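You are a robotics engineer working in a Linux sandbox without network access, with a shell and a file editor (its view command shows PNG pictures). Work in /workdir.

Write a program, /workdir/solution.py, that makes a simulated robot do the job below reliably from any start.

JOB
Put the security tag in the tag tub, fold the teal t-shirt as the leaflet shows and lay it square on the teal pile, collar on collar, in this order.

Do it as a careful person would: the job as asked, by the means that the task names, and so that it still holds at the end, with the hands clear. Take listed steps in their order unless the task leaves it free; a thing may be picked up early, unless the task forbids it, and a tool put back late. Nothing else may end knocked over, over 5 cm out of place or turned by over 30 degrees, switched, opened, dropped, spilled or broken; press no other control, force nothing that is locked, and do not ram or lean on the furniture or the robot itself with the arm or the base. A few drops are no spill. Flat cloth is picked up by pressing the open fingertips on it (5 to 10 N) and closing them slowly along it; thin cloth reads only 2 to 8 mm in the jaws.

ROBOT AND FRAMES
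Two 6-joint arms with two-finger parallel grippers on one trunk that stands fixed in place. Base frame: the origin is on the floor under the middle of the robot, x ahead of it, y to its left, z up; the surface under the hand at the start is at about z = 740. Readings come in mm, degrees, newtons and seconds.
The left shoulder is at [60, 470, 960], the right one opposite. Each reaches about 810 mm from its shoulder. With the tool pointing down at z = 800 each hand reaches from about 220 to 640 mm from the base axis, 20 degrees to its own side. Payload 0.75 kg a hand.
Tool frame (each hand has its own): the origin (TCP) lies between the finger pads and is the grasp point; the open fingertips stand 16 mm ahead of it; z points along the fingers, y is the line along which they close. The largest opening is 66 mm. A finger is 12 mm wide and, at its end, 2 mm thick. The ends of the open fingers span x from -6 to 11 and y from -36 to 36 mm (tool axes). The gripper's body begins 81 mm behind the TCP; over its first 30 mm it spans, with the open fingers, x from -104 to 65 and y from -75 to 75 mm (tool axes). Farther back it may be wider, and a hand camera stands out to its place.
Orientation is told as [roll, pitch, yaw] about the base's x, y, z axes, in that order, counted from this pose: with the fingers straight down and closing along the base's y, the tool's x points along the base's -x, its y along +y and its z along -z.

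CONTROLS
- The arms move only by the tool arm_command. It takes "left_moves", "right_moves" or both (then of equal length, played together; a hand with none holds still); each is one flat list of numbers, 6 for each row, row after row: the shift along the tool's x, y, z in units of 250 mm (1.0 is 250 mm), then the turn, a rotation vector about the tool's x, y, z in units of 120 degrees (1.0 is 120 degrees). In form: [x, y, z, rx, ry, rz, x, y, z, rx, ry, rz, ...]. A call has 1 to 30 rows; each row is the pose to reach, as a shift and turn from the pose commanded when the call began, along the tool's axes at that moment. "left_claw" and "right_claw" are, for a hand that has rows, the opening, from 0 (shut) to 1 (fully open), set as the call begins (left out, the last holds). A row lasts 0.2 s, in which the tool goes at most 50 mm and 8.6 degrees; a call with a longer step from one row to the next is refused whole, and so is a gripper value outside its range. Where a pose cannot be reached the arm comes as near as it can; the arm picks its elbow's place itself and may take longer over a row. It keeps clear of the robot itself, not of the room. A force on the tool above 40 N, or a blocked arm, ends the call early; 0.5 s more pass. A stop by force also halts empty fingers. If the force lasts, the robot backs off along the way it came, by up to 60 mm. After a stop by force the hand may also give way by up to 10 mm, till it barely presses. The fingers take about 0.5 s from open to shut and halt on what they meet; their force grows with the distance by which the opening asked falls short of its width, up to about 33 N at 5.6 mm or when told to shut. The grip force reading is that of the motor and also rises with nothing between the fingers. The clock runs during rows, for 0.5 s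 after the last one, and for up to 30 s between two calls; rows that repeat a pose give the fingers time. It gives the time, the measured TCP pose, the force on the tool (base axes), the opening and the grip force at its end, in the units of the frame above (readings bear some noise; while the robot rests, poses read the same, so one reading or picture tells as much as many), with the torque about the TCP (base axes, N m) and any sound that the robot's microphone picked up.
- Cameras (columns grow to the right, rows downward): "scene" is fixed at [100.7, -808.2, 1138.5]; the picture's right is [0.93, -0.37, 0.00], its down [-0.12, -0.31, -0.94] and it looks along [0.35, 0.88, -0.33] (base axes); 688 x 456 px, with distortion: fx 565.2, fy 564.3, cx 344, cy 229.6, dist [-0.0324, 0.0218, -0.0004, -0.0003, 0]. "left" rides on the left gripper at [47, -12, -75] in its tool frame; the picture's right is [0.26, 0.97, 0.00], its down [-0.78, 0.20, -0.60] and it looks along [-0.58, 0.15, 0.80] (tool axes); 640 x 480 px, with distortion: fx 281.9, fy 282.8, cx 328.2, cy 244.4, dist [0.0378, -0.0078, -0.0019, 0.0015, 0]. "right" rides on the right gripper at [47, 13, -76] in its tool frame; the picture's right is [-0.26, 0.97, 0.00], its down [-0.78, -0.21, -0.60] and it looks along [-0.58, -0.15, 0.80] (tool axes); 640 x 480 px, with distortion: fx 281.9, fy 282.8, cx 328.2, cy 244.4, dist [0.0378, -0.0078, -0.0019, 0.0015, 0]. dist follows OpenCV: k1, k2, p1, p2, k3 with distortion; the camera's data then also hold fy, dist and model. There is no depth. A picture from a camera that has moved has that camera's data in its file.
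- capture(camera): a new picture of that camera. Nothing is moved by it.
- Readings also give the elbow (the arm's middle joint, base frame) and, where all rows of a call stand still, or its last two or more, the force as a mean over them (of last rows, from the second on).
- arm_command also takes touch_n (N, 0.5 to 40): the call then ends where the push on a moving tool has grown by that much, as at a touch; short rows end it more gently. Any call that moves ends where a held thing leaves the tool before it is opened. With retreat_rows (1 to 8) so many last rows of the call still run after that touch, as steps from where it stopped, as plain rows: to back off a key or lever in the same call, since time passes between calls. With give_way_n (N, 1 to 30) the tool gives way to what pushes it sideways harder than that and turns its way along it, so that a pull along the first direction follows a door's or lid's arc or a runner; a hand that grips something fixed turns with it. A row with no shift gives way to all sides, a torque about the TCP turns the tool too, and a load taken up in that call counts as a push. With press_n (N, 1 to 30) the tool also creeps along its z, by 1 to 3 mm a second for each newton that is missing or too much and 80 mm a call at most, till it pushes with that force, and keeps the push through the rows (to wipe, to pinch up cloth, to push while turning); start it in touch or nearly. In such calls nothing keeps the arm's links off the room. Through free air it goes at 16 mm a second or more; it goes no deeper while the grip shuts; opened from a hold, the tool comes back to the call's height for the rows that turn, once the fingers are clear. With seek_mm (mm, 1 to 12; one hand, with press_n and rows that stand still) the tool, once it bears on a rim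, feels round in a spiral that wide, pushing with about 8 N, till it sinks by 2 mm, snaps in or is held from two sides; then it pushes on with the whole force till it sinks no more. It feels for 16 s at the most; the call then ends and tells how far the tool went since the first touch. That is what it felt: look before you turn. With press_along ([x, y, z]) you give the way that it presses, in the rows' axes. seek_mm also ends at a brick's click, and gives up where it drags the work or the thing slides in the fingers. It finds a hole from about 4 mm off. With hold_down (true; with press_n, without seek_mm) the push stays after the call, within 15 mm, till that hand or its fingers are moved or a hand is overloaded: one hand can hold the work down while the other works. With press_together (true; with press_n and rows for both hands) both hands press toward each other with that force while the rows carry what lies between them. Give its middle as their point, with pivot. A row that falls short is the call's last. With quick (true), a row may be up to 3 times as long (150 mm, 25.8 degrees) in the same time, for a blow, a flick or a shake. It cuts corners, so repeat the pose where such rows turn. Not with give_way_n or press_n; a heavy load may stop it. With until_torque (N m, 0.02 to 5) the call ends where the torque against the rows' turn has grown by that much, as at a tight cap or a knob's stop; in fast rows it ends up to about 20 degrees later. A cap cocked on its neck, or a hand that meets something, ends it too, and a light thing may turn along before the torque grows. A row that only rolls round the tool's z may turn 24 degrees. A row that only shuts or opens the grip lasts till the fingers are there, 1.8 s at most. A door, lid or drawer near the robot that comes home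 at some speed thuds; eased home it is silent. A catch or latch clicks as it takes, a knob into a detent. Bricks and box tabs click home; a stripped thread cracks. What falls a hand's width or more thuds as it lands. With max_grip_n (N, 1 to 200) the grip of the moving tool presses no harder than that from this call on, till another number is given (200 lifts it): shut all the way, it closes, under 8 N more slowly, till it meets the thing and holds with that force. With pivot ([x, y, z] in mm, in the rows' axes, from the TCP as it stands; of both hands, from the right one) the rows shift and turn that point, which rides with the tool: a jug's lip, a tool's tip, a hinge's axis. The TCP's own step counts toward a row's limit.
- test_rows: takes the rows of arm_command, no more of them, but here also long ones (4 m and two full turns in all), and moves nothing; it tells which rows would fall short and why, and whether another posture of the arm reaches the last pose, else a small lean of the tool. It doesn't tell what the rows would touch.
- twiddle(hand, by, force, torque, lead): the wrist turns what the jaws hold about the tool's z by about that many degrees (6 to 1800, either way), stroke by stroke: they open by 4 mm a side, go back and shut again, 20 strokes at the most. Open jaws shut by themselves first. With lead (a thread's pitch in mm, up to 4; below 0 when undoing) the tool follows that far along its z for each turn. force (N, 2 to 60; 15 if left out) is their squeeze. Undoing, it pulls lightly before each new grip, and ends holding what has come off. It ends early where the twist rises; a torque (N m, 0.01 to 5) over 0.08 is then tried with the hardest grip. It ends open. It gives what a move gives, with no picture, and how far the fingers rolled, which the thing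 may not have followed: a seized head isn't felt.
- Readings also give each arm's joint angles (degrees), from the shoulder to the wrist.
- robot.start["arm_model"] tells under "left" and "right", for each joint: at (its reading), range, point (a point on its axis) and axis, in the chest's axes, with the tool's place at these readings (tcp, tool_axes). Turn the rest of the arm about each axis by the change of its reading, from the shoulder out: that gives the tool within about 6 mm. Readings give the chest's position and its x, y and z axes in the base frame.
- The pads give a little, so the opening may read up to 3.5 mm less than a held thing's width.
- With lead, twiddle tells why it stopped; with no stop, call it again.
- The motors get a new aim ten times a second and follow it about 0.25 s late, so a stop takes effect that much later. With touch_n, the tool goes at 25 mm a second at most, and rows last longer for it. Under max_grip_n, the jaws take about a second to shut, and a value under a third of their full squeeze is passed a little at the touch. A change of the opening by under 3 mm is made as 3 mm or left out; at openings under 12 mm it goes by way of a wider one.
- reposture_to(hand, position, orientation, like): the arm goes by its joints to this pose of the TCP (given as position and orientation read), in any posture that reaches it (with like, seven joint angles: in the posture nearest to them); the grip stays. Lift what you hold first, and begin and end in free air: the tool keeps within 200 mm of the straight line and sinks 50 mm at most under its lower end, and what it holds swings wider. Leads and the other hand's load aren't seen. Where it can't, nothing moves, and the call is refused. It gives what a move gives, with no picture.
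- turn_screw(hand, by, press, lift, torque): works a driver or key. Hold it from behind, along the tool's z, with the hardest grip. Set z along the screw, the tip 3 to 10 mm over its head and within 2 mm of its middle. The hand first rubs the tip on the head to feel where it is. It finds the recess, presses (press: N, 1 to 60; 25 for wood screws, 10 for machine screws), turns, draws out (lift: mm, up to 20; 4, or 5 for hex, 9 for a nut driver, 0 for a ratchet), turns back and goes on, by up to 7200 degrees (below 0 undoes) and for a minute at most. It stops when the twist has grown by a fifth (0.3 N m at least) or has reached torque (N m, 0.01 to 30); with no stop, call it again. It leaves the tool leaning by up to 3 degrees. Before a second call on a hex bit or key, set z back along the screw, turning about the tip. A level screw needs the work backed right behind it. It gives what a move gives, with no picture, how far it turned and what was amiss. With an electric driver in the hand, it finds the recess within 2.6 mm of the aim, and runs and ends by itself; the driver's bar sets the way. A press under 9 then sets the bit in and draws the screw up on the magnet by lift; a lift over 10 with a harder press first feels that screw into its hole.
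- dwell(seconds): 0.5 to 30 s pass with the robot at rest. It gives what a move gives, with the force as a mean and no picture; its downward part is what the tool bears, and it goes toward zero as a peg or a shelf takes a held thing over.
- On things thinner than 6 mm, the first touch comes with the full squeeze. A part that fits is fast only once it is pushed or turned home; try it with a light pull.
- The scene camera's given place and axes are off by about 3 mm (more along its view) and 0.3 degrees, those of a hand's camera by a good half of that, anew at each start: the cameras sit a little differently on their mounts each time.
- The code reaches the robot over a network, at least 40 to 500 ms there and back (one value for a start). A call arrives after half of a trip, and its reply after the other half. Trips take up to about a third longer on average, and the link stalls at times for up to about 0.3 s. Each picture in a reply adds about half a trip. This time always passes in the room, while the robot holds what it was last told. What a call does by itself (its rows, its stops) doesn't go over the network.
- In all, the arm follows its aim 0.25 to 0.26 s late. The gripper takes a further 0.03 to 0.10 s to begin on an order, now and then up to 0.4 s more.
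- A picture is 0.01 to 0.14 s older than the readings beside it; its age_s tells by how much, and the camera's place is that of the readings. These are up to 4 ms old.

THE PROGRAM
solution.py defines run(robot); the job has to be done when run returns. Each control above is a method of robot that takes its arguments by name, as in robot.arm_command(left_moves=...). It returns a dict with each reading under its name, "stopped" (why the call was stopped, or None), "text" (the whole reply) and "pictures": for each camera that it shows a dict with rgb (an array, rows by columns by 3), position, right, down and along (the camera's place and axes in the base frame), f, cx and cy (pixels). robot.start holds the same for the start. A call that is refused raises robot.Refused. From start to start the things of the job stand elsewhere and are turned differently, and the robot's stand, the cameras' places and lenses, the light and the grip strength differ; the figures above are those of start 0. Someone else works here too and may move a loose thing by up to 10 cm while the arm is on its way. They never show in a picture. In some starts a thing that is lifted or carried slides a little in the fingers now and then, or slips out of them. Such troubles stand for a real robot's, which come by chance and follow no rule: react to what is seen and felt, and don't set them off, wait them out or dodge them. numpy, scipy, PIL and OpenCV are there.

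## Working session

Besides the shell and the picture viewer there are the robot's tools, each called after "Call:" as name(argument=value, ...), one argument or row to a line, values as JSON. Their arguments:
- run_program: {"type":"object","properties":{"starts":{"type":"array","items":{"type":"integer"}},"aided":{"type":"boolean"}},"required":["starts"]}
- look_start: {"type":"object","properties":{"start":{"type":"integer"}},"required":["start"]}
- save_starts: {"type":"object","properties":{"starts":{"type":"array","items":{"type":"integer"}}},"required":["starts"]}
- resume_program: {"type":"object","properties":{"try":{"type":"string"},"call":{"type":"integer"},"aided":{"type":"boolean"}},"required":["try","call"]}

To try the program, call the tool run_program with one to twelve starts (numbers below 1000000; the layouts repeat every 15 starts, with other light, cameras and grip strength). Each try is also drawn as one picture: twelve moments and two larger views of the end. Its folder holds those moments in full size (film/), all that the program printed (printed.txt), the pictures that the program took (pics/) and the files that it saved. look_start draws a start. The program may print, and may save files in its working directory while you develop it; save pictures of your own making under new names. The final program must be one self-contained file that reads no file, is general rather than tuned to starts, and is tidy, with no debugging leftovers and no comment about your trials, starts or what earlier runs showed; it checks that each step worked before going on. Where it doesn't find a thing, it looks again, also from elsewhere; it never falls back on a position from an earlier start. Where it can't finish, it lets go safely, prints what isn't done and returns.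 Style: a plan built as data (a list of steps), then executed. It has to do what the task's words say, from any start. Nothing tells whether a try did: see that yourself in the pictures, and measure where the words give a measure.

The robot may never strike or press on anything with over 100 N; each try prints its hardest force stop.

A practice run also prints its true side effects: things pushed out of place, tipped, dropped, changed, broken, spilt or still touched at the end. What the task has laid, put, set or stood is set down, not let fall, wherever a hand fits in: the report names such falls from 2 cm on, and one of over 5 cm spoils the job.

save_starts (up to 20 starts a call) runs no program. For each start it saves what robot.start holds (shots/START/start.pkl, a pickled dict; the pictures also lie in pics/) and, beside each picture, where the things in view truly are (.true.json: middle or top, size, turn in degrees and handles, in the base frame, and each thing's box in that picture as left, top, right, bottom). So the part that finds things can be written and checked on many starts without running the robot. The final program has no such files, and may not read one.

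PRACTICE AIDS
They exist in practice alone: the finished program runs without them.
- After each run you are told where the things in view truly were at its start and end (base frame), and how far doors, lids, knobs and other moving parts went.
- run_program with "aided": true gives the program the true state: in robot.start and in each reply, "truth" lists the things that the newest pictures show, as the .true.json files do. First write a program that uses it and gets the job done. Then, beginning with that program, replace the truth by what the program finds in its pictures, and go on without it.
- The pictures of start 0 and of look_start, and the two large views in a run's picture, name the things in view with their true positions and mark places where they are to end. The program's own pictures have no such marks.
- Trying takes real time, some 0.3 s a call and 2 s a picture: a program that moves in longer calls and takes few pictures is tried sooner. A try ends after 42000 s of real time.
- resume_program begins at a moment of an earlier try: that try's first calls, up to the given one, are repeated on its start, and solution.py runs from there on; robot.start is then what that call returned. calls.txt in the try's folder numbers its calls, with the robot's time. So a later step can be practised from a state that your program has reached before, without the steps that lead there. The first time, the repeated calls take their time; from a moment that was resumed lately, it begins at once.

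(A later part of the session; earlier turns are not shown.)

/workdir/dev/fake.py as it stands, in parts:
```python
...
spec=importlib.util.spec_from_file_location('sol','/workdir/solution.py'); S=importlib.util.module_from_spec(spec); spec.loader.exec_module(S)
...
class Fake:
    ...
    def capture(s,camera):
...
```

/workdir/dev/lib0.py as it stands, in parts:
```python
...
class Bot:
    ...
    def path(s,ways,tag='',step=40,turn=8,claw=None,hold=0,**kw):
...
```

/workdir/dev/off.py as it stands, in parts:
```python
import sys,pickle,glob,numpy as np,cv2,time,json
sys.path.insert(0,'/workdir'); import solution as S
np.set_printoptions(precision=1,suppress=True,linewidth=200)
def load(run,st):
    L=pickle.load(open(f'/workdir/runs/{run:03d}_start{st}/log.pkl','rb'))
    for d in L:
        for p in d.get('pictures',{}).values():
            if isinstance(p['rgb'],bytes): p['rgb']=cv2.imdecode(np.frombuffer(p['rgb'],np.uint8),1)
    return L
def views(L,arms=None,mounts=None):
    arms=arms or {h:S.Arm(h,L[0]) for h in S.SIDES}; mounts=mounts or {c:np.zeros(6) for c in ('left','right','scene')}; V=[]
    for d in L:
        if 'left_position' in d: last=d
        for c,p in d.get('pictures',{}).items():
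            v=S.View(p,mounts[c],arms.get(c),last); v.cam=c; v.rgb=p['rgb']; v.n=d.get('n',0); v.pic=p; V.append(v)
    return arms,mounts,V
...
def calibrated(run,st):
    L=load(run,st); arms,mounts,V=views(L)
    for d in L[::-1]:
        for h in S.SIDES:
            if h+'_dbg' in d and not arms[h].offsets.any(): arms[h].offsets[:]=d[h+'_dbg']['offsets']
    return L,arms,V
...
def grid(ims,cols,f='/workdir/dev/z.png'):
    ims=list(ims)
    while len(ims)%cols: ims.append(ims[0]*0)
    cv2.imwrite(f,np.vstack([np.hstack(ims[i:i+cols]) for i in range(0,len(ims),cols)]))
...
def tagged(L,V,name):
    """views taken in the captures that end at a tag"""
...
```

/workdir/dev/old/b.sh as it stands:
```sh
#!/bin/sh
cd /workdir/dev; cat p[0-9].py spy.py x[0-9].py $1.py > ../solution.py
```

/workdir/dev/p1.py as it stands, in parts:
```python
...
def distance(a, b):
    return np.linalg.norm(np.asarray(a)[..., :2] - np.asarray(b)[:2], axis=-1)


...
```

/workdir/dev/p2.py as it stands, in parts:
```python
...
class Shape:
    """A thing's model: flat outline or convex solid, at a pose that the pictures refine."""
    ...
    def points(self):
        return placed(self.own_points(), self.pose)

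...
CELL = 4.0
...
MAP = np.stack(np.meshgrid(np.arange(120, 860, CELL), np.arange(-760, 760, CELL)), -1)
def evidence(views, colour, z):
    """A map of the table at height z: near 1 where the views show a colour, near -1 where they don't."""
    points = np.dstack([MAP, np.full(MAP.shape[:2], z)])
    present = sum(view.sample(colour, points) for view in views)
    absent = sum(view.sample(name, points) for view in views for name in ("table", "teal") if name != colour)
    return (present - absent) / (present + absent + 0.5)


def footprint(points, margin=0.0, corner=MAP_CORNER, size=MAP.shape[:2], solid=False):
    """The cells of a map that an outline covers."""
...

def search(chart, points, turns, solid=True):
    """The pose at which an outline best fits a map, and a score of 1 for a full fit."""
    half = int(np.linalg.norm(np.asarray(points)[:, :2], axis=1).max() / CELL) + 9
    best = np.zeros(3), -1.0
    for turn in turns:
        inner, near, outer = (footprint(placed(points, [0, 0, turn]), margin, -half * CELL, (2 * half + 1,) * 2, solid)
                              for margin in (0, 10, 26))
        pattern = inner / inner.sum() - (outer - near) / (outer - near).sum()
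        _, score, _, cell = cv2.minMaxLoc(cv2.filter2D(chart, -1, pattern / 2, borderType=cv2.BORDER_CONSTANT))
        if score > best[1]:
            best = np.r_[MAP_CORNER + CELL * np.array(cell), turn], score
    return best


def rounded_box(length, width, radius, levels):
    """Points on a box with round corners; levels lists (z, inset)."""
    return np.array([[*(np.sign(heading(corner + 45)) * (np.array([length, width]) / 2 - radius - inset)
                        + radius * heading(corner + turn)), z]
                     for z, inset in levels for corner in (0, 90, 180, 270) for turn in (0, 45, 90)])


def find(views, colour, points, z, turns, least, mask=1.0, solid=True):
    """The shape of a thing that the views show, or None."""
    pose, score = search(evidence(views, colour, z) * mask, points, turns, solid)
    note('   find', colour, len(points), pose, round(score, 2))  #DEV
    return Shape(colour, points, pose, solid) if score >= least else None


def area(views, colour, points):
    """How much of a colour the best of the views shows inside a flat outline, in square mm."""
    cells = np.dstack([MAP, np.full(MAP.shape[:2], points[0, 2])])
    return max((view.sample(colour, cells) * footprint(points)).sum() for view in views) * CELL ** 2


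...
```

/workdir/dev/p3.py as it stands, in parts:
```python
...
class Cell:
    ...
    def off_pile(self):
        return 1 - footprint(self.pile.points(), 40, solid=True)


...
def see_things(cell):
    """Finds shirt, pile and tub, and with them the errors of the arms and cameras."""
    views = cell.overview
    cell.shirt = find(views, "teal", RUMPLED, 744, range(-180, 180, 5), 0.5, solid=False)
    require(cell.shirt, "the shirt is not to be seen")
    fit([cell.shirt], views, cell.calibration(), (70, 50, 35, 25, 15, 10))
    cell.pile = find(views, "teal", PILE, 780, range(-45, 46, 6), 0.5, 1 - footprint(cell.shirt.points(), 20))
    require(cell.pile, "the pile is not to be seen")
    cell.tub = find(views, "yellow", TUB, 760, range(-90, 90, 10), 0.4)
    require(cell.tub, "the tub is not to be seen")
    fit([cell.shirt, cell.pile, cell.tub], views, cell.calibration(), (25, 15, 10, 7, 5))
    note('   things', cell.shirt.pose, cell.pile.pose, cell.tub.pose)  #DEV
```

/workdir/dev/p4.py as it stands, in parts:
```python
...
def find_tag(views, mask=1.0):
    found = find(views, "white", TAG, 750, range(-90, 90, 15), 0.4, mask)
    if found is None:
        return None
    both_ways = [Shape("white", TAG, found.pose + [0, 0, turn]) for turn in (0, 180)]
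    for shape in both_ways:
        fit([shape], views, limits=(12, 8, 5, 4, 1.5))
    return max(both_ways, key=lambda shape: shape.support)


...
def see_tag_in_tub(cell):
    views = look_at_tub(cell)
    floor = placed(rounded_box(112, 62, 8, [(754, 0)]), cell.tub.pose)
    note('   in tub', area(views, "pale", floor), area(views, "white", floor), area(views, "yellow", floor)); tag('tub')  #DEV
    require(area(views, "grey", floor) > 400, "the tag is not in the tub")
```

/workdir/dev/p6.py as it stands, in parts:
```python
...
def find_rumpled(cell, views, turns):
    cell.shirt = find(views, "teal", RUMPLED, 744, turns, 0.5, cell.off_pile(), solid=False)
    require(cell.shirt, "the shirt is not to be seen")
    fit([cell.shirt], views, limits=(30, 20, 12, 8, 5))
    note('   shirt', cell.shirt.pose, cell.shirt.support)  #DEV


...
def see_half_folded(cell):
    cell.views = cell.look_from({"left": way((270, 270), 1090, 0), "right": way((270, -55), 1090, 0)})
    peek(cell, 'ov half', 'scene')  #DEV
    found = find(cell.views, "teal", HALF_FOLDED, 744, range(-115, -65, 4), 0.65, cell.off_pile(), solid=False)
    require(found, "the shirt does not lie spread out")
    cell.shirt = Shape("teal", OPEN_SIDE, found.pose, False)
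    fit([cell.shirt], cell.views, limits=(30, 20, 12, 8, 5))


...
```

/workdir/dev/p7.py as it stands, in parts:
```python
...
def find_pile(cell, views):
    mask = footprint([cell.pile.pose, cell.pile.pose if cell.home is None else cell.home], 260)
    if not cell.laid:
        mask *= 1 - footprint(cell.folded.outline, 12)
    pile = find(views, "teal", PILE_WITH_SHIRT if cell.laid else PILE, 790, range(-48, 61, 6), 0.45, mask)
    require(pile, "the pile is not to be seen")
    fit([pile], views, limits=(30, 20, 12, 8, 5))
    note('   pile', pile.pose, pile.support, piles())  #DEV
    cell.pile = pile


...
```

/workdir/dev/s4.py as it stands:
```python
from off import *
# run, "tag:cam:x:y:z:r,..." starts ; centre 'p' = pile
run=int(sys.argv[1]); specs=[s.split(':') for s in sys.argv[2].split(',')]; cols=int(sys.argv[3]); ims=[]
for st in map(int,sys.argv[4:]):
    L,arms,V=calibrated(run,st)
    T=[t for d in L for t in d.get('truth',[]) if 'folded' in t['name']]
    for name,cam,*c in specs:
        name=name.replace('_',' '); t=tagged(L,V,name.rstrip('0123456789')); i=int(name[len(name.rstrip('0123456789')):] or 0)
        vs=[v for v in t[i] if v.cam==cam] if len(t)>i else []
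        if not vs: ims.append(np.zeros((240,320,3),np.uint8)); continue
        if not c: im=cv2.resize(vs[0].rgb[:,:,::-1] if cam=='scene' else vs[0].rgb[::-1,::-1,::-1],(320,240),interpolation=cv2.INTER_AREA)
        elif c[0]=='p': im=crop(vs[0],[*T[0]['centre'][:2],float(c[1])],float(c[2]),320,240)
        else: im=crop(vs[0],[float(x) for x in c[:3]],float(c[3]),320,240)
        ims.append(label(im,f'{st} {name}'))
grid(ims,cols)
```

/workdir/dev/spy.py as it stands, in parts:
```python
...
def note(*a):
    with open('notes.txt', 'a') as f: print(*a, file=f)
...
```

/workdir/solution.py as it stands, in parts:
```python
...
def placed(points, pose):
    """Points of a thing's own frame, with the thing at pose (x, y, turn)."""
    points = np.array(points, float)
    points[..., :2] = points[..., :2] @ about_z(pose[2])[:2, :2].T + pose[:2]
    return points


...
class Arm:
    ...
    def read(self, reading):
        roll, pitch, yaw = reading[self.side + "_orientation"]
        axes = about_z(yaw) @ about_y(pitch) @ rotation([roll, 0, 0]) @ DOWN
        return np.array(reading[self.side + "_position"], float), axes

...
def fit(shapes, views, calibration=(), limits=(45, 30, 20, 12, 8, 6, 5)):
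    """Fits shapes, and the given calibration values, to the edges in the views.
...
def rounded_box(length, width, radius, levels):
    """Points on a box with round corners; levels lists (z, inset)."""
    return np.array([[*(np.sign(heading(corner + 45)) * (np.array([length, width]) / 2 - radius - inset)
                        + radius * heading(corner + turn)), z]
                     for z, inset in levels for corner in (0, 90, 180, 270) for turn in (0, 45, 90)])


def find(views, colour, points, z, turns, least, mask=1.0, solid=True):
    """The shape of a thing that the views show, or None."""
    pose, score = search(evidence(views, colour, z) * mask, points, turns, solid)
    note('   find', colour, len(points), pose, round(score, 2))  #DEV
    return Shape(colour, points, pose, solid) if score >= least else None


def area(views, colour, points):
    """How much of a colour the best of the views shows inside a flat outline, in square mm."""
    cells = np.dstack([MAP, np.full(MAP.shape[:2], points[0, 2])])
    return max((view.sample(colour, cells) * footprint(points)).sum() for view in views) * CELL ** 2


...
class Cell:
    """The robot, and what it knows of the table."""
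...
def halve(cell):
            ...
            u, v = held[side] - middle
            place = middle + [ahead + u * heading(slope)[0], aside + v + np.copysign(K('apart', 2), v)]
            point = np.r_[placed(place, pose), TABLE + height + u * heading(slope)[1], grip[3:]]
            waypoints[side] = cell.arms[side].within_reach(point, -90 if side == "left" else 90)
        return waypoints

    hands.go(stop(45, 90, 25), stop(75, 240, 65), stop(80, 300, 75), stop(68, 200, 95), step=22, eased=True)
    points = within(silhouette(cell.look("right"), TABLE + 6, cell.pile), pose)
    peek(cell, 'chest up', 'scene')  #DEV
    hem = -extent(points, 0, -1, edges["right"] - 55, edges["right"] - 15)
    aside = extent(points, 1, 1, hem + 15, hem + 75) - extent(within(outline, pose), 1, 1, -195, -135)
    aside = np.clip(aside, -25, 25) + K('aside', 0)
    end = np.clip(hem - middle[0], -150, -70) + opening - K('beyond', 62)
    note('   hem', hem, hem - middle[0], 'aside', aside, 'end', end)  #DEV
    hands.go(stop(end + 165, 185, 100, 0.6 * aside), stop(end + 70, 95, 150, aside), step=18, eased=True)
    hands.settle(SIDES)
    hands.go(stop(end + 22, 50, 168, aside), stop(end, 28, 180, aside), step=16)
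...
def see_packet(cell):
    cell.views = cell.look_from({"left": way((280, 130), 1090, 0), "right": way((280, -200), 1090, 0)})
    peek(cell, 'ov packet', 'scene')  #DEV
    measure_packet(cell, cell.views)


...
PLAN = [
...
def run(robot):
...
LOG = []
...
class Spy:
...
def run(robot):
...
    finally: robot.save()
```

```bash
    peek(cell, 'ov laid', 'scene')  #DEV
    points = within(silhouette(views[1:], PILE_TOP + 13), pose)
    overhang = np.r_[points.max(axis=0), -points.min(axis=0)] - np.tile([PILE_LENGTH, PILE_WIDTH], 2) / 2
    note('   overhang', overhang, area(views, "orange", placed(rounded_box(140, 100, 8, [(828, 0)]), pose)))  #DEV
    require(overhang.max() < 25, f"the shirt juts out {overhang.max():.0f} mm over the pile")


def return_pile(cell):
    """The left hand pushes as far as it reaches; the right one then has room to go on."""
    if cell.home is None:
        return
    if cell.pile.pose[1] > -150:
        cell.hands.go({"right": way((400, -400), 1050, 0)})
        push_pile(cell, "left", cell.home, 35)
        cell.hands.go({"left": way((350, 250), 1000, -40)})
        see_pile(cell)
    if abs(course(cell.pile.pose, cell.home)[1]) > 15:
        push_pile(cell, "right", cell.home - np.r_[8 * heading(cell.home[2] + 90), 0], 24)


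def see_pile_home(cell):
    if cell.home is not None:
        see_pile(cell)
        cell.look_from({'right': way(placed((-85, 35), cell.pile.pose), 1100, cell.pile.pose[2], (-6, 0))}); peek(cell, 'ov end', 'scene')  #DEV
        require(distance(cell.pile.pose, cell.home) < 35 and abs(cell.pile.pose[2] - cell.home[2]) < 20,
                "the pile is not back in its place")
E
cat > p8.py <<'E'


# ---------------------------------------------------------------- the plan

# check looks whether act has worked; again looks whether it can be tried once more.
Step = namedtuple("Step", "name act check again tries", defaults=(None, 3))

PLAN = [
    Step("find the shirt, the pile and the tub", survey, see_things, tries=2),
    Step("put the security tag in the tub", move_tag, see_tag_in_tub, tries=7),
    Step("draw the shirt in front of the robot", draw_in, see_shirt_in_front),
    Step("spread it face down and fold its near side in", spread, see_half_folded, see_shirt_in_front),
    Step("fold its far side and sleeve in", fold_far_side, see_strip, see_half_folded),
    Step("fold hem and collar together, face up", halve, see_packet, see_strip),
    Step("draw the folded shirt aside", draw_aside, see_packet_aside, see_packet),
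    Step("slide the pile within reach of both hands", fetch_pile, see_both, see_pile),
    Step("lay the shirt on the pile", lay_on_pile, see_shirt_on_pile, see_both),
]
# This is done also when the plan breaks off.
TIDY_UP = [
    Step("slide the pile back to its place", return_pile, see_pile_home, see_pile),
]


def let_go(cell):
    """Lowers what the hands hold, opens them and lifts them clear."""
    hands = cell.hands
    for arm in cell.arms.values():
        arm.aim = arm.waypoint(hands.reading)
    low = {side: hands.aim(side) for side in SIDES if 0.8 < hands.width(side) and hands.reading[side + "_finger_force"] > 8}
    for point in low.values():
        over_things = any(distance(point, thing.pose) < 190 for thing in (cell.pile, cell.tub))
        point[2] = min(point[2], PILE_TOP + 30 if over_things else TABLE + 25)
    if low:
        hands.go(low, step=20)
        hands.stay(low, opening=34)
    hands.go({side: raised(hands.aim(side), max(0, 930 - hands.aim(side)[2])) for side in SIDES}, step=25)


def works(cell, name, action):
    """Runs an action; if it runs into trouble, says so and lets go."""
    try:
        if action:
            action(cell)
        return True
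    except (Trouble, cell.robot.Refused) as trouble:
        print(f"{name}: {trouble}")
        note('TROUBLE', name, trouble)  #DEV
        if action is not let_go:
            works(cell, "let go", let_go)
        return False


def perform(cell, step):
    for cell.retries in range(step.tries):
        note('STEP', step.name, cell.retries)  #DEV
        if cell.retries and not works(cell, step.name, step.again):
            break
        works(cell, step.name, step.act)
        if works(cell, step.name, step.check):
            return True
    return False


def run(robot):
    cell = Cell(robot)
    robot.hands = cell.hands  #DEV
    undone = list(PLAN)
    while undone and perform(cell, undone[0]):
        undone.pop(0)
    undone += [step for step in TIDY_UP if not perform(cell, step)]
    works(cell, "let go", let_go)
    print("Not done: " + "; ".join(step.name for step in undone) + "." if undone else "Done.")
E
cat > k.py <<'E'
KNOBS = {}
def K(name, default): return KNOBS.get(name, default)
E
python3 - <<'E'
s=open('/workdir/dev/spy.py').read()
s+='''
def tag(name):
    LOG[-1].setdefault('tags', []).append(name); note('####', name)
def peek(cell, name, *cams):
    for c in cams: cell.robot.capture(camera=c)
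    tag(name)
def piles():
    F = {}
    for d in LOG:
        for t in d.get('truth', []):
            if 'folded' in t['name']: F[round((t['centre'][2] - 750) / 21)] = (*t['centre'][:2], t['yaw'] + 90)
    return np.array([F[k] for k in sorted(F)]).astype(int).tolist()
CENTRES={0:(501,142),1:(430,76),2:(499,60),3:(442,114),4:(464,99),5:(414,80),6:(478,105),7:(489,132),8:(462,107),9:(431,35),10:(434,-29),11:(433,118),12:(431,1),13:(419,25),14:(443,178)}
def layout(robot):
    t=[t for t in robot.start.get('truth', []) if t['name']=='teal t-shirt']
    return min(CENTRES,key=lambda k:np.hypot(*np.subtract(CENTRES[k],t[0]['centre'][:2]))) if t else None
VARS = {}
plain_run = run
def run(robot):
    global STRIP_WIDTH
    robot = Spy(robot); k = layout(robot); KNOBS.update(VARS.get(k, {})); note('VAR', k, KNOBS); STRIP_WIDTH = K('width', STRIP_WIDTH)
    try: plain_run(robot)
    finally: robot.save()
'''
open('/workdir/dev/spy.py','w').write(s)
E
cat > b.sh <<'E'
#!/bin/sh
cd /workdir/dev; cat p0.py k.py p[1-9].py spy.py $1.py > ../solution.py
E
echo > e14.py; ./b.sh e14; cat fake.py; python3 -c "
import sys; sys.path.insert(0,'/workdir'); import solution"
```

```text
"""kinematic stand-in for dry runs"""
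import sys,pickle,numpy as np,importlib.util,os,time
spec=importlib.util.spec_from_file_location('sol','/workdir/solution.py'); S=importlib.util.module_from_spec(spec); spec.loader.exec_module(S)
sys.path.insert(0,'/workdir/dev'); import off
from scipy.spatial.transform import Rotation as Rot
class Fake:
    class Refused(Exception): pass
    def __init__(s,st):
        s.n=st; s.start=pickle.load(open(f'/workdir/shots/{st}/start.pkl','rb')); s.start['truth']=off.truth(st); s.pics=s.start['pictures']
        s.st={k:v for k,v in s.start.items() if k not in('pictures',)}; s.st.update(stopped=None,text=''); s.arms={h:S.Arm(h,s.start) for h in S.SIDES}; s.bad=set()
    def say(s,*a):
        key=a[:2]+(len(S.LOG),)
        if key not in s.bad: s.bad.add(key); print('  call',len(S.LOG),*a)
    def arm_command(s,**kw):
        starts={h:a.command for h,a in s.arms.items()}
        for h,a in s.arms.items():
            if h+'_moves' not in kw: continue
            rows=np.array(kw[h+'_moves']).reshape(-1,6); p0,R0=a.command; lp,lR=p0,R0
            for r in rows:
                p=p0+R0@r[:3]*250; R=R0@S.rotation(r[3:]*120)
                d,t=np.linalg.norm(p-lp),np.linalg.norm(S.rotation_vector(R@lR.T))
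                if d>50 or t>8.6: s.say('STEP',h,d,t,p)
                q=a.joints(p,R)
                if q[1]>81 or q[4]>125 or q[4]<12 or abs(q[3])>95 or q[2]<16 or abs(q[5])>172: s.say('JOINT',h,q.round(),p.round())
                for c in [[x,y,z] for x in(-35,35) for y in(-75,75) for z in(-81,-111)]+[[x,y,z] for x in(-110,65) for y in(-26,26) for z in(-75,-150)]:
                    w=p+R@c
                    if w[2]<745 or (w[0]<185 and w[2]<840): s.say('BODY',h,w.round(),p.round())
                lp,lR=p,R
            a.command=(p,R); p,R=a.pose(a.joints(p,R)-S.JOINT_FRICTION*s.H().arms[h].play)
            s.st[h+'_position']=list(p); s.st[h+'_orientation']=list(Rot.from_matrix(R@S.DOWN).as_euler('xyz',degrees=True))
            if h+'_claw' in kw: s.st[h+'_grip_width']=max(3.5,kw[h+'_claw']*66)
        s.gap(kw,starts)
        s.st['time']+=len(rows)*.2+.8
        return dict(s.st)
    def gap(s,kw,starts):
        box=lambda x,y,z: np.array([[a,b,c] for a in np.linspace(*x,5) for b in np.linspace(*y,5) for c in np.linspace(*z,4)])
        B=np.vstack([box((-35,35),(-75,75),(-81,-111)),box((-112,-35),(-26,26),(-90,-160)),box((35,65),(-25,25),(-70,-115)),box((-30,30),(-30,30),(-111,-230))])
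        n=max(len(kw.get(h+'_moves',[]))//6 for h in S.SIDES); best=999
        for i in range(n):
            W=[]
            for h in S.SIDES:
                r=np.array(kw[h+'_moves']).reshape(-1,6)[i] if h+'_moves' in kw else np.zeros(6); p0,R0=starts[h]; W.append(p0+R0@r[:3]*250+B@(R0@S.rotation(r[3:]*120)).T)
            D=np.linalg.norm(W[0][:,None]-W[1],axis=2)
            if D.min()<best: best=D.min(); k=np.unravel_index(D.argmin(),D.shape)
        if best<15 and len(S.LOG)>8: s.say('GAP',round(best),[('rail','blob','knob','wrist')[j//100] for j in k],W[0][k[0]].round())
        if n==30: s.say('LONG','')
    def H(s): return S.LOG[0]['spy'].hands
    def capture(s,camera):
        return dict(text='',pictures={},truth=[dict(name='x',neck=[508,-136,742],own_corners=[[340,294,742]])]) if 0 else dict(text="",pictures={},truth=[dict(name='x',own_corners=[[340,25,742]]*2)])
if __name__=='__main__':
    init=S.Spy.__init__
    def i2(s,r): init(s,r); S.LOG[0]['spy']=s
    S.Spy.__init__=i2; S.Spy.save=lambda s:None; S.fit=lambda *a,**k:None
    os.makedirs('/tmp/fk',exist_ok=True); os.chdir('/tmp/fk')
    D=pickle.load(open('/workdir/dev/things.pkl','rb'))
    def survey(cell):
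        T=cell.robot.start['truth']; d=D[cell.robot.r.n]; pose=lambda n,a:[*d[n][0][:2],d[n][2]+a]
        cell.shirt=S.Shape('teal',S.RUMPLED,off.shirt_pose(T),False); cell.pile=S.Shape('teal',S.PILE,pose('pile',90))
        cell.tub=S.Shape('yellow',S.TUB,pose('tub',0)); cell.hands.go(S.SURVEY[1])
        class V:
            def sample(s,n,p): return 1-S.footprint(S.placed(S.rounded_box(420,193,2,[(0,0)]),pose('leaf',0)),solid=True)
        cell.views=[V()]
    S.packet_box=lambda c,v,t:(np.array([340.,-45,86]) if t>60 else np.array([432.,168,27]),225,np.array([185,185]))
    def poly(P,pose):
        P=S.placed(np.array(P,float)[:,:2],pose); return np.vstack([np.linspace(a,b,int(np.linalg.norm(b-a)/2)+2) for a,b in zip(P,np.roll(P,-1,0))])
    def view_shirt(cell,name,x,ys,z=0):
        cell.look_from({'left': S.way((x, ys[0]), 1090, 0), 'right': S.way((x, ys[1]), 1090, 0)})
        return poly(*{'half':(S.outline(S.FOLDED_SIDE,S.OPEN_SIDE),[344,-51,-90]),'strip':(S.outline(S.FOLDED_SIDE,S.FOLDED_SIDE),[345,-14,-92]),
         'packet':(S.outline(S.PACKET_SIDE,S.PACKET_SIDE),[345,-30,88]),'turned':(S.outline(S.PACKET_SIDE,S.PACKET_SIDE),[375,-65,-75])}[name])
    S.view_shirt=view_shirt; S.silhouette=lambda c,v,z: poly(S.outline(S.FOLDED_SIDE,S.OPEN_SIDE),[335,-14,-90])
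    S.survey=survey; S.move_tag=lambda c:None
    for st in sys.argv[1:]:
        open('notes.txt','w'); S.LOG.clear(); t=time.time(); S.run(Fake(int(st))); n=open('notes.txt').read().splitlines(); print(st,'cpu',round(time.time()-t,1),[l for l in n if 'TROUBLE' in l or 'meet' in l],[l for l in n if ' t=' in l][-1][:14])
```

```bash
cd /workdir/dev && cp fake.py old/ && python3 - <<'E'
s=open('fake.py').read()
i=s.index("    def capture(s,camera):")
s=s[:i]+'''    def capture(s,camera): return dict(text="",pictures={})
if __name__=='__main__':
    import inspect
    init=S.Spy.__init__
    def i2(s,r): init(s,r); S.LOG[0]['spy']=s
    S.Spy.__init__=i2; S.Spy.save=lambda s:None
    os.makedirs('/tmp/fk',exist_ok=True); os.chdir('/tmp/fk'); run=int(sys.argv[1])
    for st in map(int,sys.argv[2:]):
        L=off.load(run,st); seen={}
        def look(cell,*cams):
            if 'V' not in seen: seen['V']=off.views(L,cell.arms,cell.mounts)[2]
            V=seen['V']; names=[f.function for f in inspect.stack()]; T=lambda n,i=0:[v for v in off.tagged(L,V,n)[i] if v.cam in cams] if off.tagged(L,V,n) else []
            order=lambda vs:sorted(vs,key=lambda v:cams.index(v.cam))
            if 'survey' in names: seen['k']=seen.get('k',1)+2; return V[seen['k']:seen['k']+2]
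            if 'take_tag' in names: return [v for v in V[7:] if v.cam==cams[0]][:1]
            if 'see_tag_in_tub' in names: return T('chest up')
            if 'look_at_tub' in names or 'draw_in' in names or 'locate_tag' in names: return [v for v in V[3:5] if v.cam in cams]
            if 'see_pile' in names: return T('ov end') if cell.laid else [v for v in V[:7] if v.cam in cams] if 0 else T('ov packet')
            for f,n in (('see_shirt_in_front','ov drag'),('spread','laid'),('see_half_folded','ov half'),('see_strip','ov strip'),('halve','chest up'),('see_packet','ov packet'),('see_packet_aside','ov met'),('see_both','ov met'),('see_shirt_on_pile','ov laid')):
                if f in names: return order(T(n))
            return []
        S.Cell.look=look
        if run==14: S.PLAN[6]=S.PLAN[6]._replace(check=None)
        open('notes.txt','w'); S.LOG.clear(); t=time.time(); S.run(Fake(st)); n=open('notes.txt').read().splitlines(); print(st,'cpu',round(time.time()-t,1),[l for l in n if ' t=' in l][-1][:14])
        if os.environ.get('V'): print(*[l for l in n if l.startswith('   ') and l[3:4].isalpha() and any(k in l for k in os.environ['V'].split(','))],sep='\\n')
'''
s=s.replace("max(3.5,kw[h+'_claw']*66)","max(3.5 if s.st['time']>45 else 20,kw[h+'_claw']*66)")
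s=s.replace("spec=importlib.util.spec_from_file_location('sol','/workdir/solution.py'); S=importlib.util.module_from_spec(spec); spec.loader.exec_module(S)\nsys.path.insert(0,'/workdir/dev'); import off","sys.path.insert(0,'/workdir/dev'); import off; S=off.S")
open('fake.py','w').write(s)
s=open('off.py').read()
s=s.replace("import solution as S\n","import solution as S\nS.own=S.within; S.note=S.note if 'fake' in sys.argv[0] else (lambda *a:None)\n")
open('off.py','w').write(s)
E
cat > t22.py <<'E'
from off import *
D=pickle.load(open('things.pkl','rb')); ims=[]
for st in (0,1,2,3,4,5,6,7,8,9,10,13):
    L,arms,V=calibrated(14,st); o=[]
    for v in [V[4],V[6]]+[v for v in tagged(L,V,'chest up')[0]+tagged(L,V,'ov packet')[0] if v.cam=='right']:
        tub=S.find([v],'yellow',S.TUB,760,range(-90,90,10),0.3)
        if tub is None: o.append(None); continue
        S.fit([tub],[v],limits=(15,10,7,5)); floor=S.placed(S.rounded_box(112,62,8,[(754,0)]),tub.pose)
        im=np.log(cv2.GaussianBlur(v.rgb.astype(np.float32),(0,0),.8)+6); v.masks['grey']=((v.levels['yellow']<0.2)&(v.levels['white']>0.0)).astype(np.uint8)
        o.append([int(S.area([v],c,floor)) for c in ('white','pale','grey','yellow')])
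    print(st,o)
E
python3 t22.py
```

```text
0 [[0, 0, 0, 7856], [0, 0, 0, 6208], [768, 768, 1376, 5776], [720, 784, 1168, 5856]]
1 [[0, 0, 0, 5472], [0, 0, 0, 5488], [720, 848, 1376, 4592], [624, 656, 1264, 5264]]
2 [[0, 0, 0, 7568], [0, 0, 0, 7600], [672, 768, 1104, 5888], [656, 656, 1136, 6016]]
3 [[0, 0, 0, 7744], [0, 0, 0, 5888], [688, 656, 1040, 6224], [720, 576, 1120, 6016]]
4 [[0, 0, 0, 7728], [0, 0, 0, 4944], [656, 736, 960, 6304], [752, 704, 1280, 6064]]
5 [[0, 0, 0, 7584], None, None, [720, 784, 1184, 6176]]
6 [[0, 0, 0, 7552], [0, 0, 0, 5664], [720, 672, 1136, 5856], [608, 560, 1040, 6192]]
7 [[0, 0, 0, 7536], [0, 0, 0, 6912], [688, 784, 1792, 5360], [656, 640, 1024, 6304]]
8 [[0, 0, 0, 7616], [0, 0, 0, 5088], [704, 704, 1136, 5968], [432, 496, 1008, 6016]]
9 [[0, 0, 0, 7776], [0, 0, 0, 4000], [768, 752, 1280, 5392], [416, 576, 1088, 6208]]
10 [[0, 0, 0, 7296], [0, 0, 0, 6000], [736, 800, 1232, 5792], [336, 560, 1072, 6192]]
13 [[0, 0, 0, 7568], None, None, [608, 608, 992, 6176]]
```

```bash
cd /workdir/dev && sed -i 's/require(area(views, "grey", floor) > 400/require(area(views, "pale", floor) > 200/' p4.py && ./b.sh e14 && V=find,shirt,lying,half,strip,held,hem,packet,meet,overhang,pile timeout 550 python3 fake.py 14 0 5 2>&1 | cut -c1-200
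```

```text
  call 28 GAP 9 ['blob', 'blob'] [371. -18. 895.]
  call 29 GAP 8 ['blob', 'blob'] [372. -16. 943.]
  call 30 GAP 3 ['blob', 'blob'] [ 402.  300. 1100.]
draw the shirt in front of the robot: the shirt is not to be seen
  call 38 GAP 9 ['blob', 'blob'] [371. -18. 895.]
  call 39 GAP 8 ['blob', 'blob'] [372. -16. 943.]
  call 40 GAP 3 ['blob', 'blob'] [ 402.  300. 1100.]
draw the shirt in front of the robot: the shirt is not to be seen
  call 48 GAP 9 ['blob', 'blob'] [371. -18. 895.]
  call 49 GAP 8 ['blob', 'blob'] [372. -16. 943.]
  call 50 GAP 3 ['blob', 'blob'] [ 402.  300. 1100.]
draw the shirt in front of the robot: the shirt is not to be seen
Not done: draw the shirt in front of the robot; spread it face down and fold its near side in; fold its far side and sleeve in; fold hem and collar together, face up; draw the folded shirt aside; slid
0 cpu 5.1  52 t=114.0 w=
   find teal 23 [568. 132.   5.] 0.85
   find teal 24 [ 604. -316.   27.] 0.78
   find yellow 24 [ 368. -288.  -60.] 0.79
   find white 48 [408. 316.  60.] 0.7
   find white 48 [412. 320.  45.] 0.5
   find yellow 24 [ 376. -292.  -60.] 0.65
   find white 48 [348. -32.   0.] 0.48
   find yellow 24 [ 368. -300.  -60.] 0.61
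   find teal 23 [572. 132.  10.] 0.54
   shirt [569.7 130.5   8.5] 158
   find teal 23 [408. -20. -45.] 0.41
   find teal 23 [572. 132.  10.] 0.64
   shirt [569.7 130.5   8.5] 316
   find teal 23 [408. -20. -45.] 0.41
   find teal 23 [572. 132.  10.] 0.64
   shirt [569.7 130.5   8.5] 316
   find teal 23 [408. -20. -45.] 0.41
  call 25 GAP 2 ['blob', 'blob'] [ 437.   77. 1049.]
  call 26 GAP 5 ['blob', 'blob'] [447.  79. 868.]
  call 27 GAP 4 ['blob', 'blob'] [447.  80. 841.]
  call 28 GAP 5 ['blob', 'blob'] [447.  80. 836.]
  call 29 GAP 8 ['blob', 'blob'] [367.  -9. 856.]
  call 30 GAP 5 ['blob', 'blob'] [374. -17. 951.]
  call 31 GAP 3 ['blob', 'blob'] [ 399.  297. 1172.]
draw the shirt in front of the robot: the shirt is not to be seen
  call 35 GAP 4 ['blob', 'blob'] [ 434.   75. 1067.]
  call 36 GAP 6 ['blob', 'blob'] [457.  79. 910.]
  call 37 GAP 5 ['blob', 'blob'] [457.  79. 888.]
  call 38 GAP 5 ['blob', 'blob'] [457.  79. 883.]
  call 39 GAP 8 ['blob', 'blob'] [367.  -9. 856.]
  call 40 GAP 5 ['blob', 'blob'] [374. -18. 928.]
  call 41 GAP 3 ['blob', 'blob'] [ 399.  297. 1172.]
draw the shirt in front of the robot: the shirt is not to be seen
  call 45 GAP 4 ['blob', 'blob'] [ 434.   75. 1067.]
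  call 46 GAP 6 ['blob', 'blob'] [457.  79. 910.]
  call 47 GAP 5 ['blob', 'blob'] [457.  79. 888.]
  call 48 GAP 5 ['blob', 'blob'] [457.  79. 883.]
  call 49 GAP 8 ['blob', 'blob'] [367.  -9. 856.]
  call 50 GAP 5 ['blob', 'blob'] [374. -18. 928.]
  call 51 GAP 3 ['blob', 'blob'] [ 399.  297. 1172.]
draw the shirt in front of the robot: the shirt is not to be seen
Not done: draw the shirt in front of the robot; spread it face down and fold its near side in; fold its far side and sleeve in; fold hem and collar together, face up; draw the folded shirt aside; slid
5 cpu 5.0  53 t=111.0 w=
   find teal 23 [484.  48.   5.] 0.69
   find teal 24 [ 440. -412.   21.] 0.65
   find yellow 24 [ 236. -420.  -90.] 0.71
   find white 48 [380. 348.   0.] 0.68
   find white 48 [384. 352.  15.] 0.49
   find yellow 24 [ 236. -416.  -90.] 0.63
   find white 48 [292. -60.   0.] 0.47
   find yellow 24 [ 244. -396.  -90.] 0.2
   find yellow 24 [ 240. -428.  -90.] 0.58
   find teal 23 [480.  68.   5.] 0.54
   shirt [477.5  68.7   6.8] 224
   find teal 23 [408. -24. -45.] 0.39
   find teal 23 [480.  68.   5.] 0.63
   shirt [477.5  68.7   6.8] 448
   find teal 23 [408. -24. -45.] 0.39
   find teal 23 [480.  68.   5.] 0.63
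   shirt [477.5  68.7   6.8] 448
   find teal 23 [408. -24. -45.] 0.39
```

```bash
cd /workdir/dev && python3 - <<'E'
s=open('p2.py').read()
old=s[s.index('def search('):s.index('def rounded_box')]
new='''def search(chart, points, turns, solid):
    """The pose at which an outline best fits a map, a score of up to 1, and the score that a true fit would have."""
    half = int(distance(points, (0, 0)).max() / CELL) + 9
    fits = []
    for turn in turns:
        inner, near, outer = (footprint(placed(points, [0, 0, turn]), margin, -half * CELL, (2 * half + 1,) * 2, solid)
                              for margin in (0, 10, 26))
        pattern = (inner / inner.sum() - (outer - near) / (outer - near).sum()) / 2
        _, score, _, (column, row) = cv2.minMaxLoc(cv2.filter2D(chart, -1, pattern, borderType=cv2.BORDER_CONSTANT))
        seen = np.pad(chart, half)[row:row + 2 * half + 1, column:column + 2 * half + 1]
        fits.append((np.r_[MAP[row, column], turn], score, np.abs(seen * pattern).sum()))
    return max(fits, key=lambda found: found[1])


'''
s=s.replace(old,new)
old=s[s.index('def find('):s.index('def area')]
new='''def find(views, colour, points, z, turns, mask=1.0, solid=True, least=0.7):
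    """The shape of a thing, if enough of it is in view and that part fits well; else None."""
    pose, score, best = search(evidence(views, colour, z) * mask, points, turns, solid)
    note('   find', colour, len(points), pose, round(score, 2), round(score / best, 2))  #DEV
    return Shape(colour, points, pose, solid) if score > max(0.28, least * best) else None


'''
s=s.replace(old,new); open('p2.py','w').write(s)
import re
for f in ('p3.py','p4.py','p6.py','p7.py'):
    s=open(f).read()
    s=s.replace('range(-180, 180, 5), 0.5, solid=False','range(-180, 180, 5), solid=False').replace('range(-45, 46, 6), 0.5, ','range(-45, 46, 6), ').replace('range(-90, 90, 10), 0.4)','range(-90, 90, 10))')
    s=s.replace('range(-90, 90, 15), 0.4, mask','range(-90, 90, 15), mask').replace('turns, 0.5, cell.off_pile()','turns, cell.off_pile()').replace('range(-115, -65, 4), 0.65, cell.off_pile(), solid=False','range(-115, -65, 4), cell.off_pile(), solid=False, least=0.88').replace('range(-48, 61, 6), 0.45, mask','range(-48, 61, 6), mask')
    open(f,'w').write(s)
E
./b.sh e14; cat > t23.py <<'E'
from off import *
def sc(vs,c,P,z,turns,mask=1.,solid=True):
    p,s,b=S.search(S.evidence(vs,c,z)*mask,P,turns,solid); return f'{s:.2f}/{s/b:.2f}'
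for st in (0,1,2,3,4,5,6,7,8,9,10,13):
    L,arms,V=calibrated(14,st); T=lambda n:[v for v in tagged(L,V,n)[0] if v.cam!='scene']
    pile=S.find(V[:7],'teal',S.PILE,780,range(-45,46,6),(S.MAP[...,1]<-250)*1.,least=0); m=1-S.footprint(pile.points(),40,solid=True)
    print(st,'survey',sc(V[:7],'teal',S.RUMPLED,744,range(-180,180,5),1,False),sc(V[:7],'teal',S.PILE,780,range(-45,46,6),(S.MAP[...,1]<-250)*1.),sc(V[:7],'yellow',S.TUB,760,range(-90,90,10)),
      'tag',sc(V[:7],'white',S.TAG,750,range(-90,90,15)),sc(V[7:8],'white',S.TAG,750,range(-90,90,15)),'none',sc(T('ov half')+T('ov drag')+T('ov packet'),'white',S.TAG,750,range(-90,90,15),(S.MAP[...,1]>-240)*1.),
      'drag',sc(T('ov drag'),'teal',S.RUMPLED,744,range(-90,0,5),m,False),'half',*[sc(T(n),'teal',S.HALF_FOLDED,744,range(-115,-65,4),m,False) for n in('ov half','ov drag','ov strip')],
      'met',sc(T('ov met'),'teal',S.PILE,790,range(-48,61,6),(S.MAP[...,1]<30)*1.))
E
python3 t23.py
```

```text
0 survey 0.86/0.97 0.61/0.99 0.79/1.00 tag 0.65/0.90 0.52/0.79 none 0.49/0.57 drag 0.41/0.92 half 0.58/0.97 0.33/0.62 0.44/0.68 met 0.60/0.93
1 survey 0.83/0.96 0.70/0.96 0.75/1.00 tag 0.58/0.78 0.40/0.61 none 0.52/0.76 drag 0.41/0.91 half 0.66/0.97 0.33/0.66 0.49/0.71 met 0.63/0.94
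2 survey 0.86/0.97 0.64/0.87 0.78/0.99 tag 0.68/0.97 0.52/0.78 none 0.51/0.59 drag 0.40/0.93 half 0.56/0.91 0.32/0.63 0.39/0.83 met 0.66/0.95
3 survey 0.85/0.98 0.66/0.97 0.78/1.00 tag 0.67/0.95 0.53/0.81 none 0.50/0.58 drag 0.40/0.91 half 0.64/0.98 0.32/0.66 0.46/0.69 met 0.63/0.95
4 survey 0.85/0.98 0.68/0.96 0.75/0.98 tag 0.71/0.91 0.51/0.78 none 0.51/0.76 drag 0.41/0.86 half 0.67/0.98 0.32/0.63 0.50/0.74 met 0.64/0.94
5 survey 0.85/0.97 0.64/0.90 0.70/0.98 tag 0.64/0.88 0.50/0.76 none 0.50/0.60 drag 0.39/0.89 half 0.64/0.96 0.31/0.64 0.48/0.71 met 0.60/0.95
6 survey 0.86/0.99 0.62/0.94 0.79/0.99 tag 0.65/0.86 0.49/0.76 none 0.52/0.77 drag 0.41/0.94 half 0.63/0.97 0.32/0.60 0.46/0.68 met 0.61/0.94
7 survey 0.86/0.99 0.62/0.96 0.81/1.00 tag 0.71/0.89 0.48/0.73 none 0.50/0.58 drag 0.40/0.86 half 0.61/0.98 0.32/0.64 0.43/0.65 met 0.60/0.94
8 survey 0.84/0.97 0.64/0.95 0.80/1.00 tag 0.73/0.92 0.53/0.81 none 0.50/0.75 drag 0.41/0.89 half 0.66/0.98 0.33/0.66 0.48/0.71 met 0.59/0.94
9 survey 0.77/0.97 0.64/0.91 0.77/0.99 tag 0.65/0.85 0.51/0.78 none 0.49/0.59 drag 0.40/0.90 half 0.65/0.98 0.33/0.70 0.47/0.70 met 0.62/0.94
10 survey 0.85/0.99 0.64/0.82 0.71/0.99 tag 0.69/0.87 0.51/0.79 none 0.51/0.76 drag 0.41/0.92 half 0.65/0.98 0.32/0.62 0.47/0.70 met 0.61/0.93
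13 survey 0.81/0.99 0.69/0.96 0.60/0.97 tag 0.73/0.90 0.52/0.80 none 0.50/0.58 drag 0.41/0.93 half 0.63/0.95 0.32/0.64 0.45/0.68 met 0.63/0.94
```

```bash
cd /workdir/dev && python3 - <<'E'
s=open('p2.py').read()
old=s[s.index('def search('):s.index('def rounded_box')]
new='''def search(chart, points, turns, solid):
    """The pose at which an outline best fits a map, and how well the part in view fits: 1 at best."""
    half = int(distance(points, (0, 0)).max() / CELL) + 9

    def mean(image, cells):
        return cv2.filter2D(image, -1, cells / cells.sum(), borderType=cv2.BORDER_CONSTANT)

    best = -np.inf, None, None, None
    for turn in turns:
        inner, near, outer = (footprint(placed(points, [0, 0, turn]), margin, -half * CELL, (2 * half + 1,) * 2, solid)
                              for margin in (0, 10, 26))
        inside, around = mean(chart, inner), -mean(chart, outer - near)
        _, score, _, (column, row) = cv2.minMaxLoc(inside + around + np.minimum(inside, around))
        if score > best[0]:
            best = score, (row, column), turn, (inner, outer - near)
    _, spot, turn, parts = best
    quality = [sign * mean(chart, part)[spot] / (mean(np.abs(chart), part)[spot] + 0.03)
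               for sign, part in zip((1, -1), parts)]
    return np.r_[MAP[spot], turn], min(quality)


'''
s=s.replace(old,new)
old=s[s.index('def find('):s.index('def area')]
new='''def find(views, colour, points, z, turns, mask=1.0, solid=True, least=0.6):
    """The shape of a thing that the views show, or None."""
    pose, quality = search(evidence(views, colour, z) * mask, points, turns, solid)
    note('   find', colour, len(points), pose, round(quality, 2))  #DEV
    return Shape(colour, points, pose, solid) if quality > least else None


'''
s=s.replace(old,new); open('p2.py','w').write(s)
s=open('t23.py').read()
s=s.replace("p,s,b=S.search(S.evidence(vs,c,z)*mask,P,turns,solid); return f'{s:.2f}/{s/b:.2f}'","p,s=S.search(S.evidence(vs,c,z)*mask,P,turns,solid); return f'{s:.2f}'+(str(p[:2]) if c=='white' else '')")
open('t23.py','w').write(s)
E
./b.sh e14; python3 t23.py; python3 s4.py 014 x:left 1 0 >/dev/null; python3 - <<'E'
import sys; sys.path.insert(0,'/workdir/dev')
from off import *
ims=[]
for st in (1,7,0):
    L,arms,V=calibrated(14,st); v=V[7]; im=v.rgb[:,:,::-1].copy(); ims.append(cv2.resize(im[::-1,::-1],(400,300)))
    m=np.dstack([v.masks['white']*255,v.masks['table']*120,v.masks['pale']*255]).astype(np.uint8); ims.append(cv2.resize(m[::-1,::-1],(400,300)))
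grid(ims,3)
E
```

```text
0 survey 0.91 0.94 0.96 tag 0.76[408. 316.] 0.55[412. 316.] none 0.39[452. 740.] drag 0.85 half 0.90 0.47 0.61 met 0.82
1 survey 0.90 0.91 0.95 tag 0.48[272. 296.] 0.82[184. 308.] none 0.34[192. 484.] drag 0.82 half 0.90 0.45 0.45 met 0.83
2 survey 0.92 0.68 0.95 tag 0.90[472. 408.] 0.54[480. 408.] none 0.19[720.  80.] drag 0.82 half 0.83 0.41 0.70 met 0.88
3 survey 0.93 0.92 0.93 tag 0.84[324. 420.] 0.58[324. 424.] none 0.35[180. 432.] drag 0.82 half 0.92 0.44 0.42 met 0.86
4 survey 0.93 0.90 0.91 tag 0.75[336. 392.] 0.52[336. 392.] none 0.35[188. 472.] drag 0.82 half 0.93 0.49 0.47 met 0.87
5 survey 0.92 0.74 0.92 tag 0.70[380. 348.] 0.49[380. 348.] none 0.18[640.  88.] drag 0.82 half 0.89 0.41 0.43 met 0.83
6 survey 0.94 0.89 0.95 tag 0.64[328. 340.] 0.49[332. 344.] none 0.35[188. 476.] drag 0.84 half 0.88 0.44 0.38 met 0.87
7 survey 0.94 0.88 0.95 tag 0.73[332. 356.] 0.44[332. 356.] none 0.17[740. 164.] drag 0.82 half 0.94 0.43 0.57 met 0.86
8 survey 0.90 0.85 0.96 tag 0.80[324. 372.] 0.59[324. 372.] none 0.33[188. 468.] drag 0.83 half 0.92 0.43 0.44 met 0.87
9 survey 0.90 0.72 0.94 tag 0.61[348. 296.] 0.53[348. 296.] none 0.16[624. 224.] drag 0.78 half 0.92 0.51 0.43 met 0.85
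10 survey 0.95 0.64 0.95 tag 0.67[420. 320.] 0.54[420. 320.] none 0.34[188. 456.] drag 0.80 half 0.92 0.46 0.42 met 0.83
13 survey 0.92 0.89 0.93 tag 0.75[364. 284.] 0.56[364. 288.] none 0.16[ 664. -124.] drag 0.85 half 0.87 0.46 0.39 met 0.85
```

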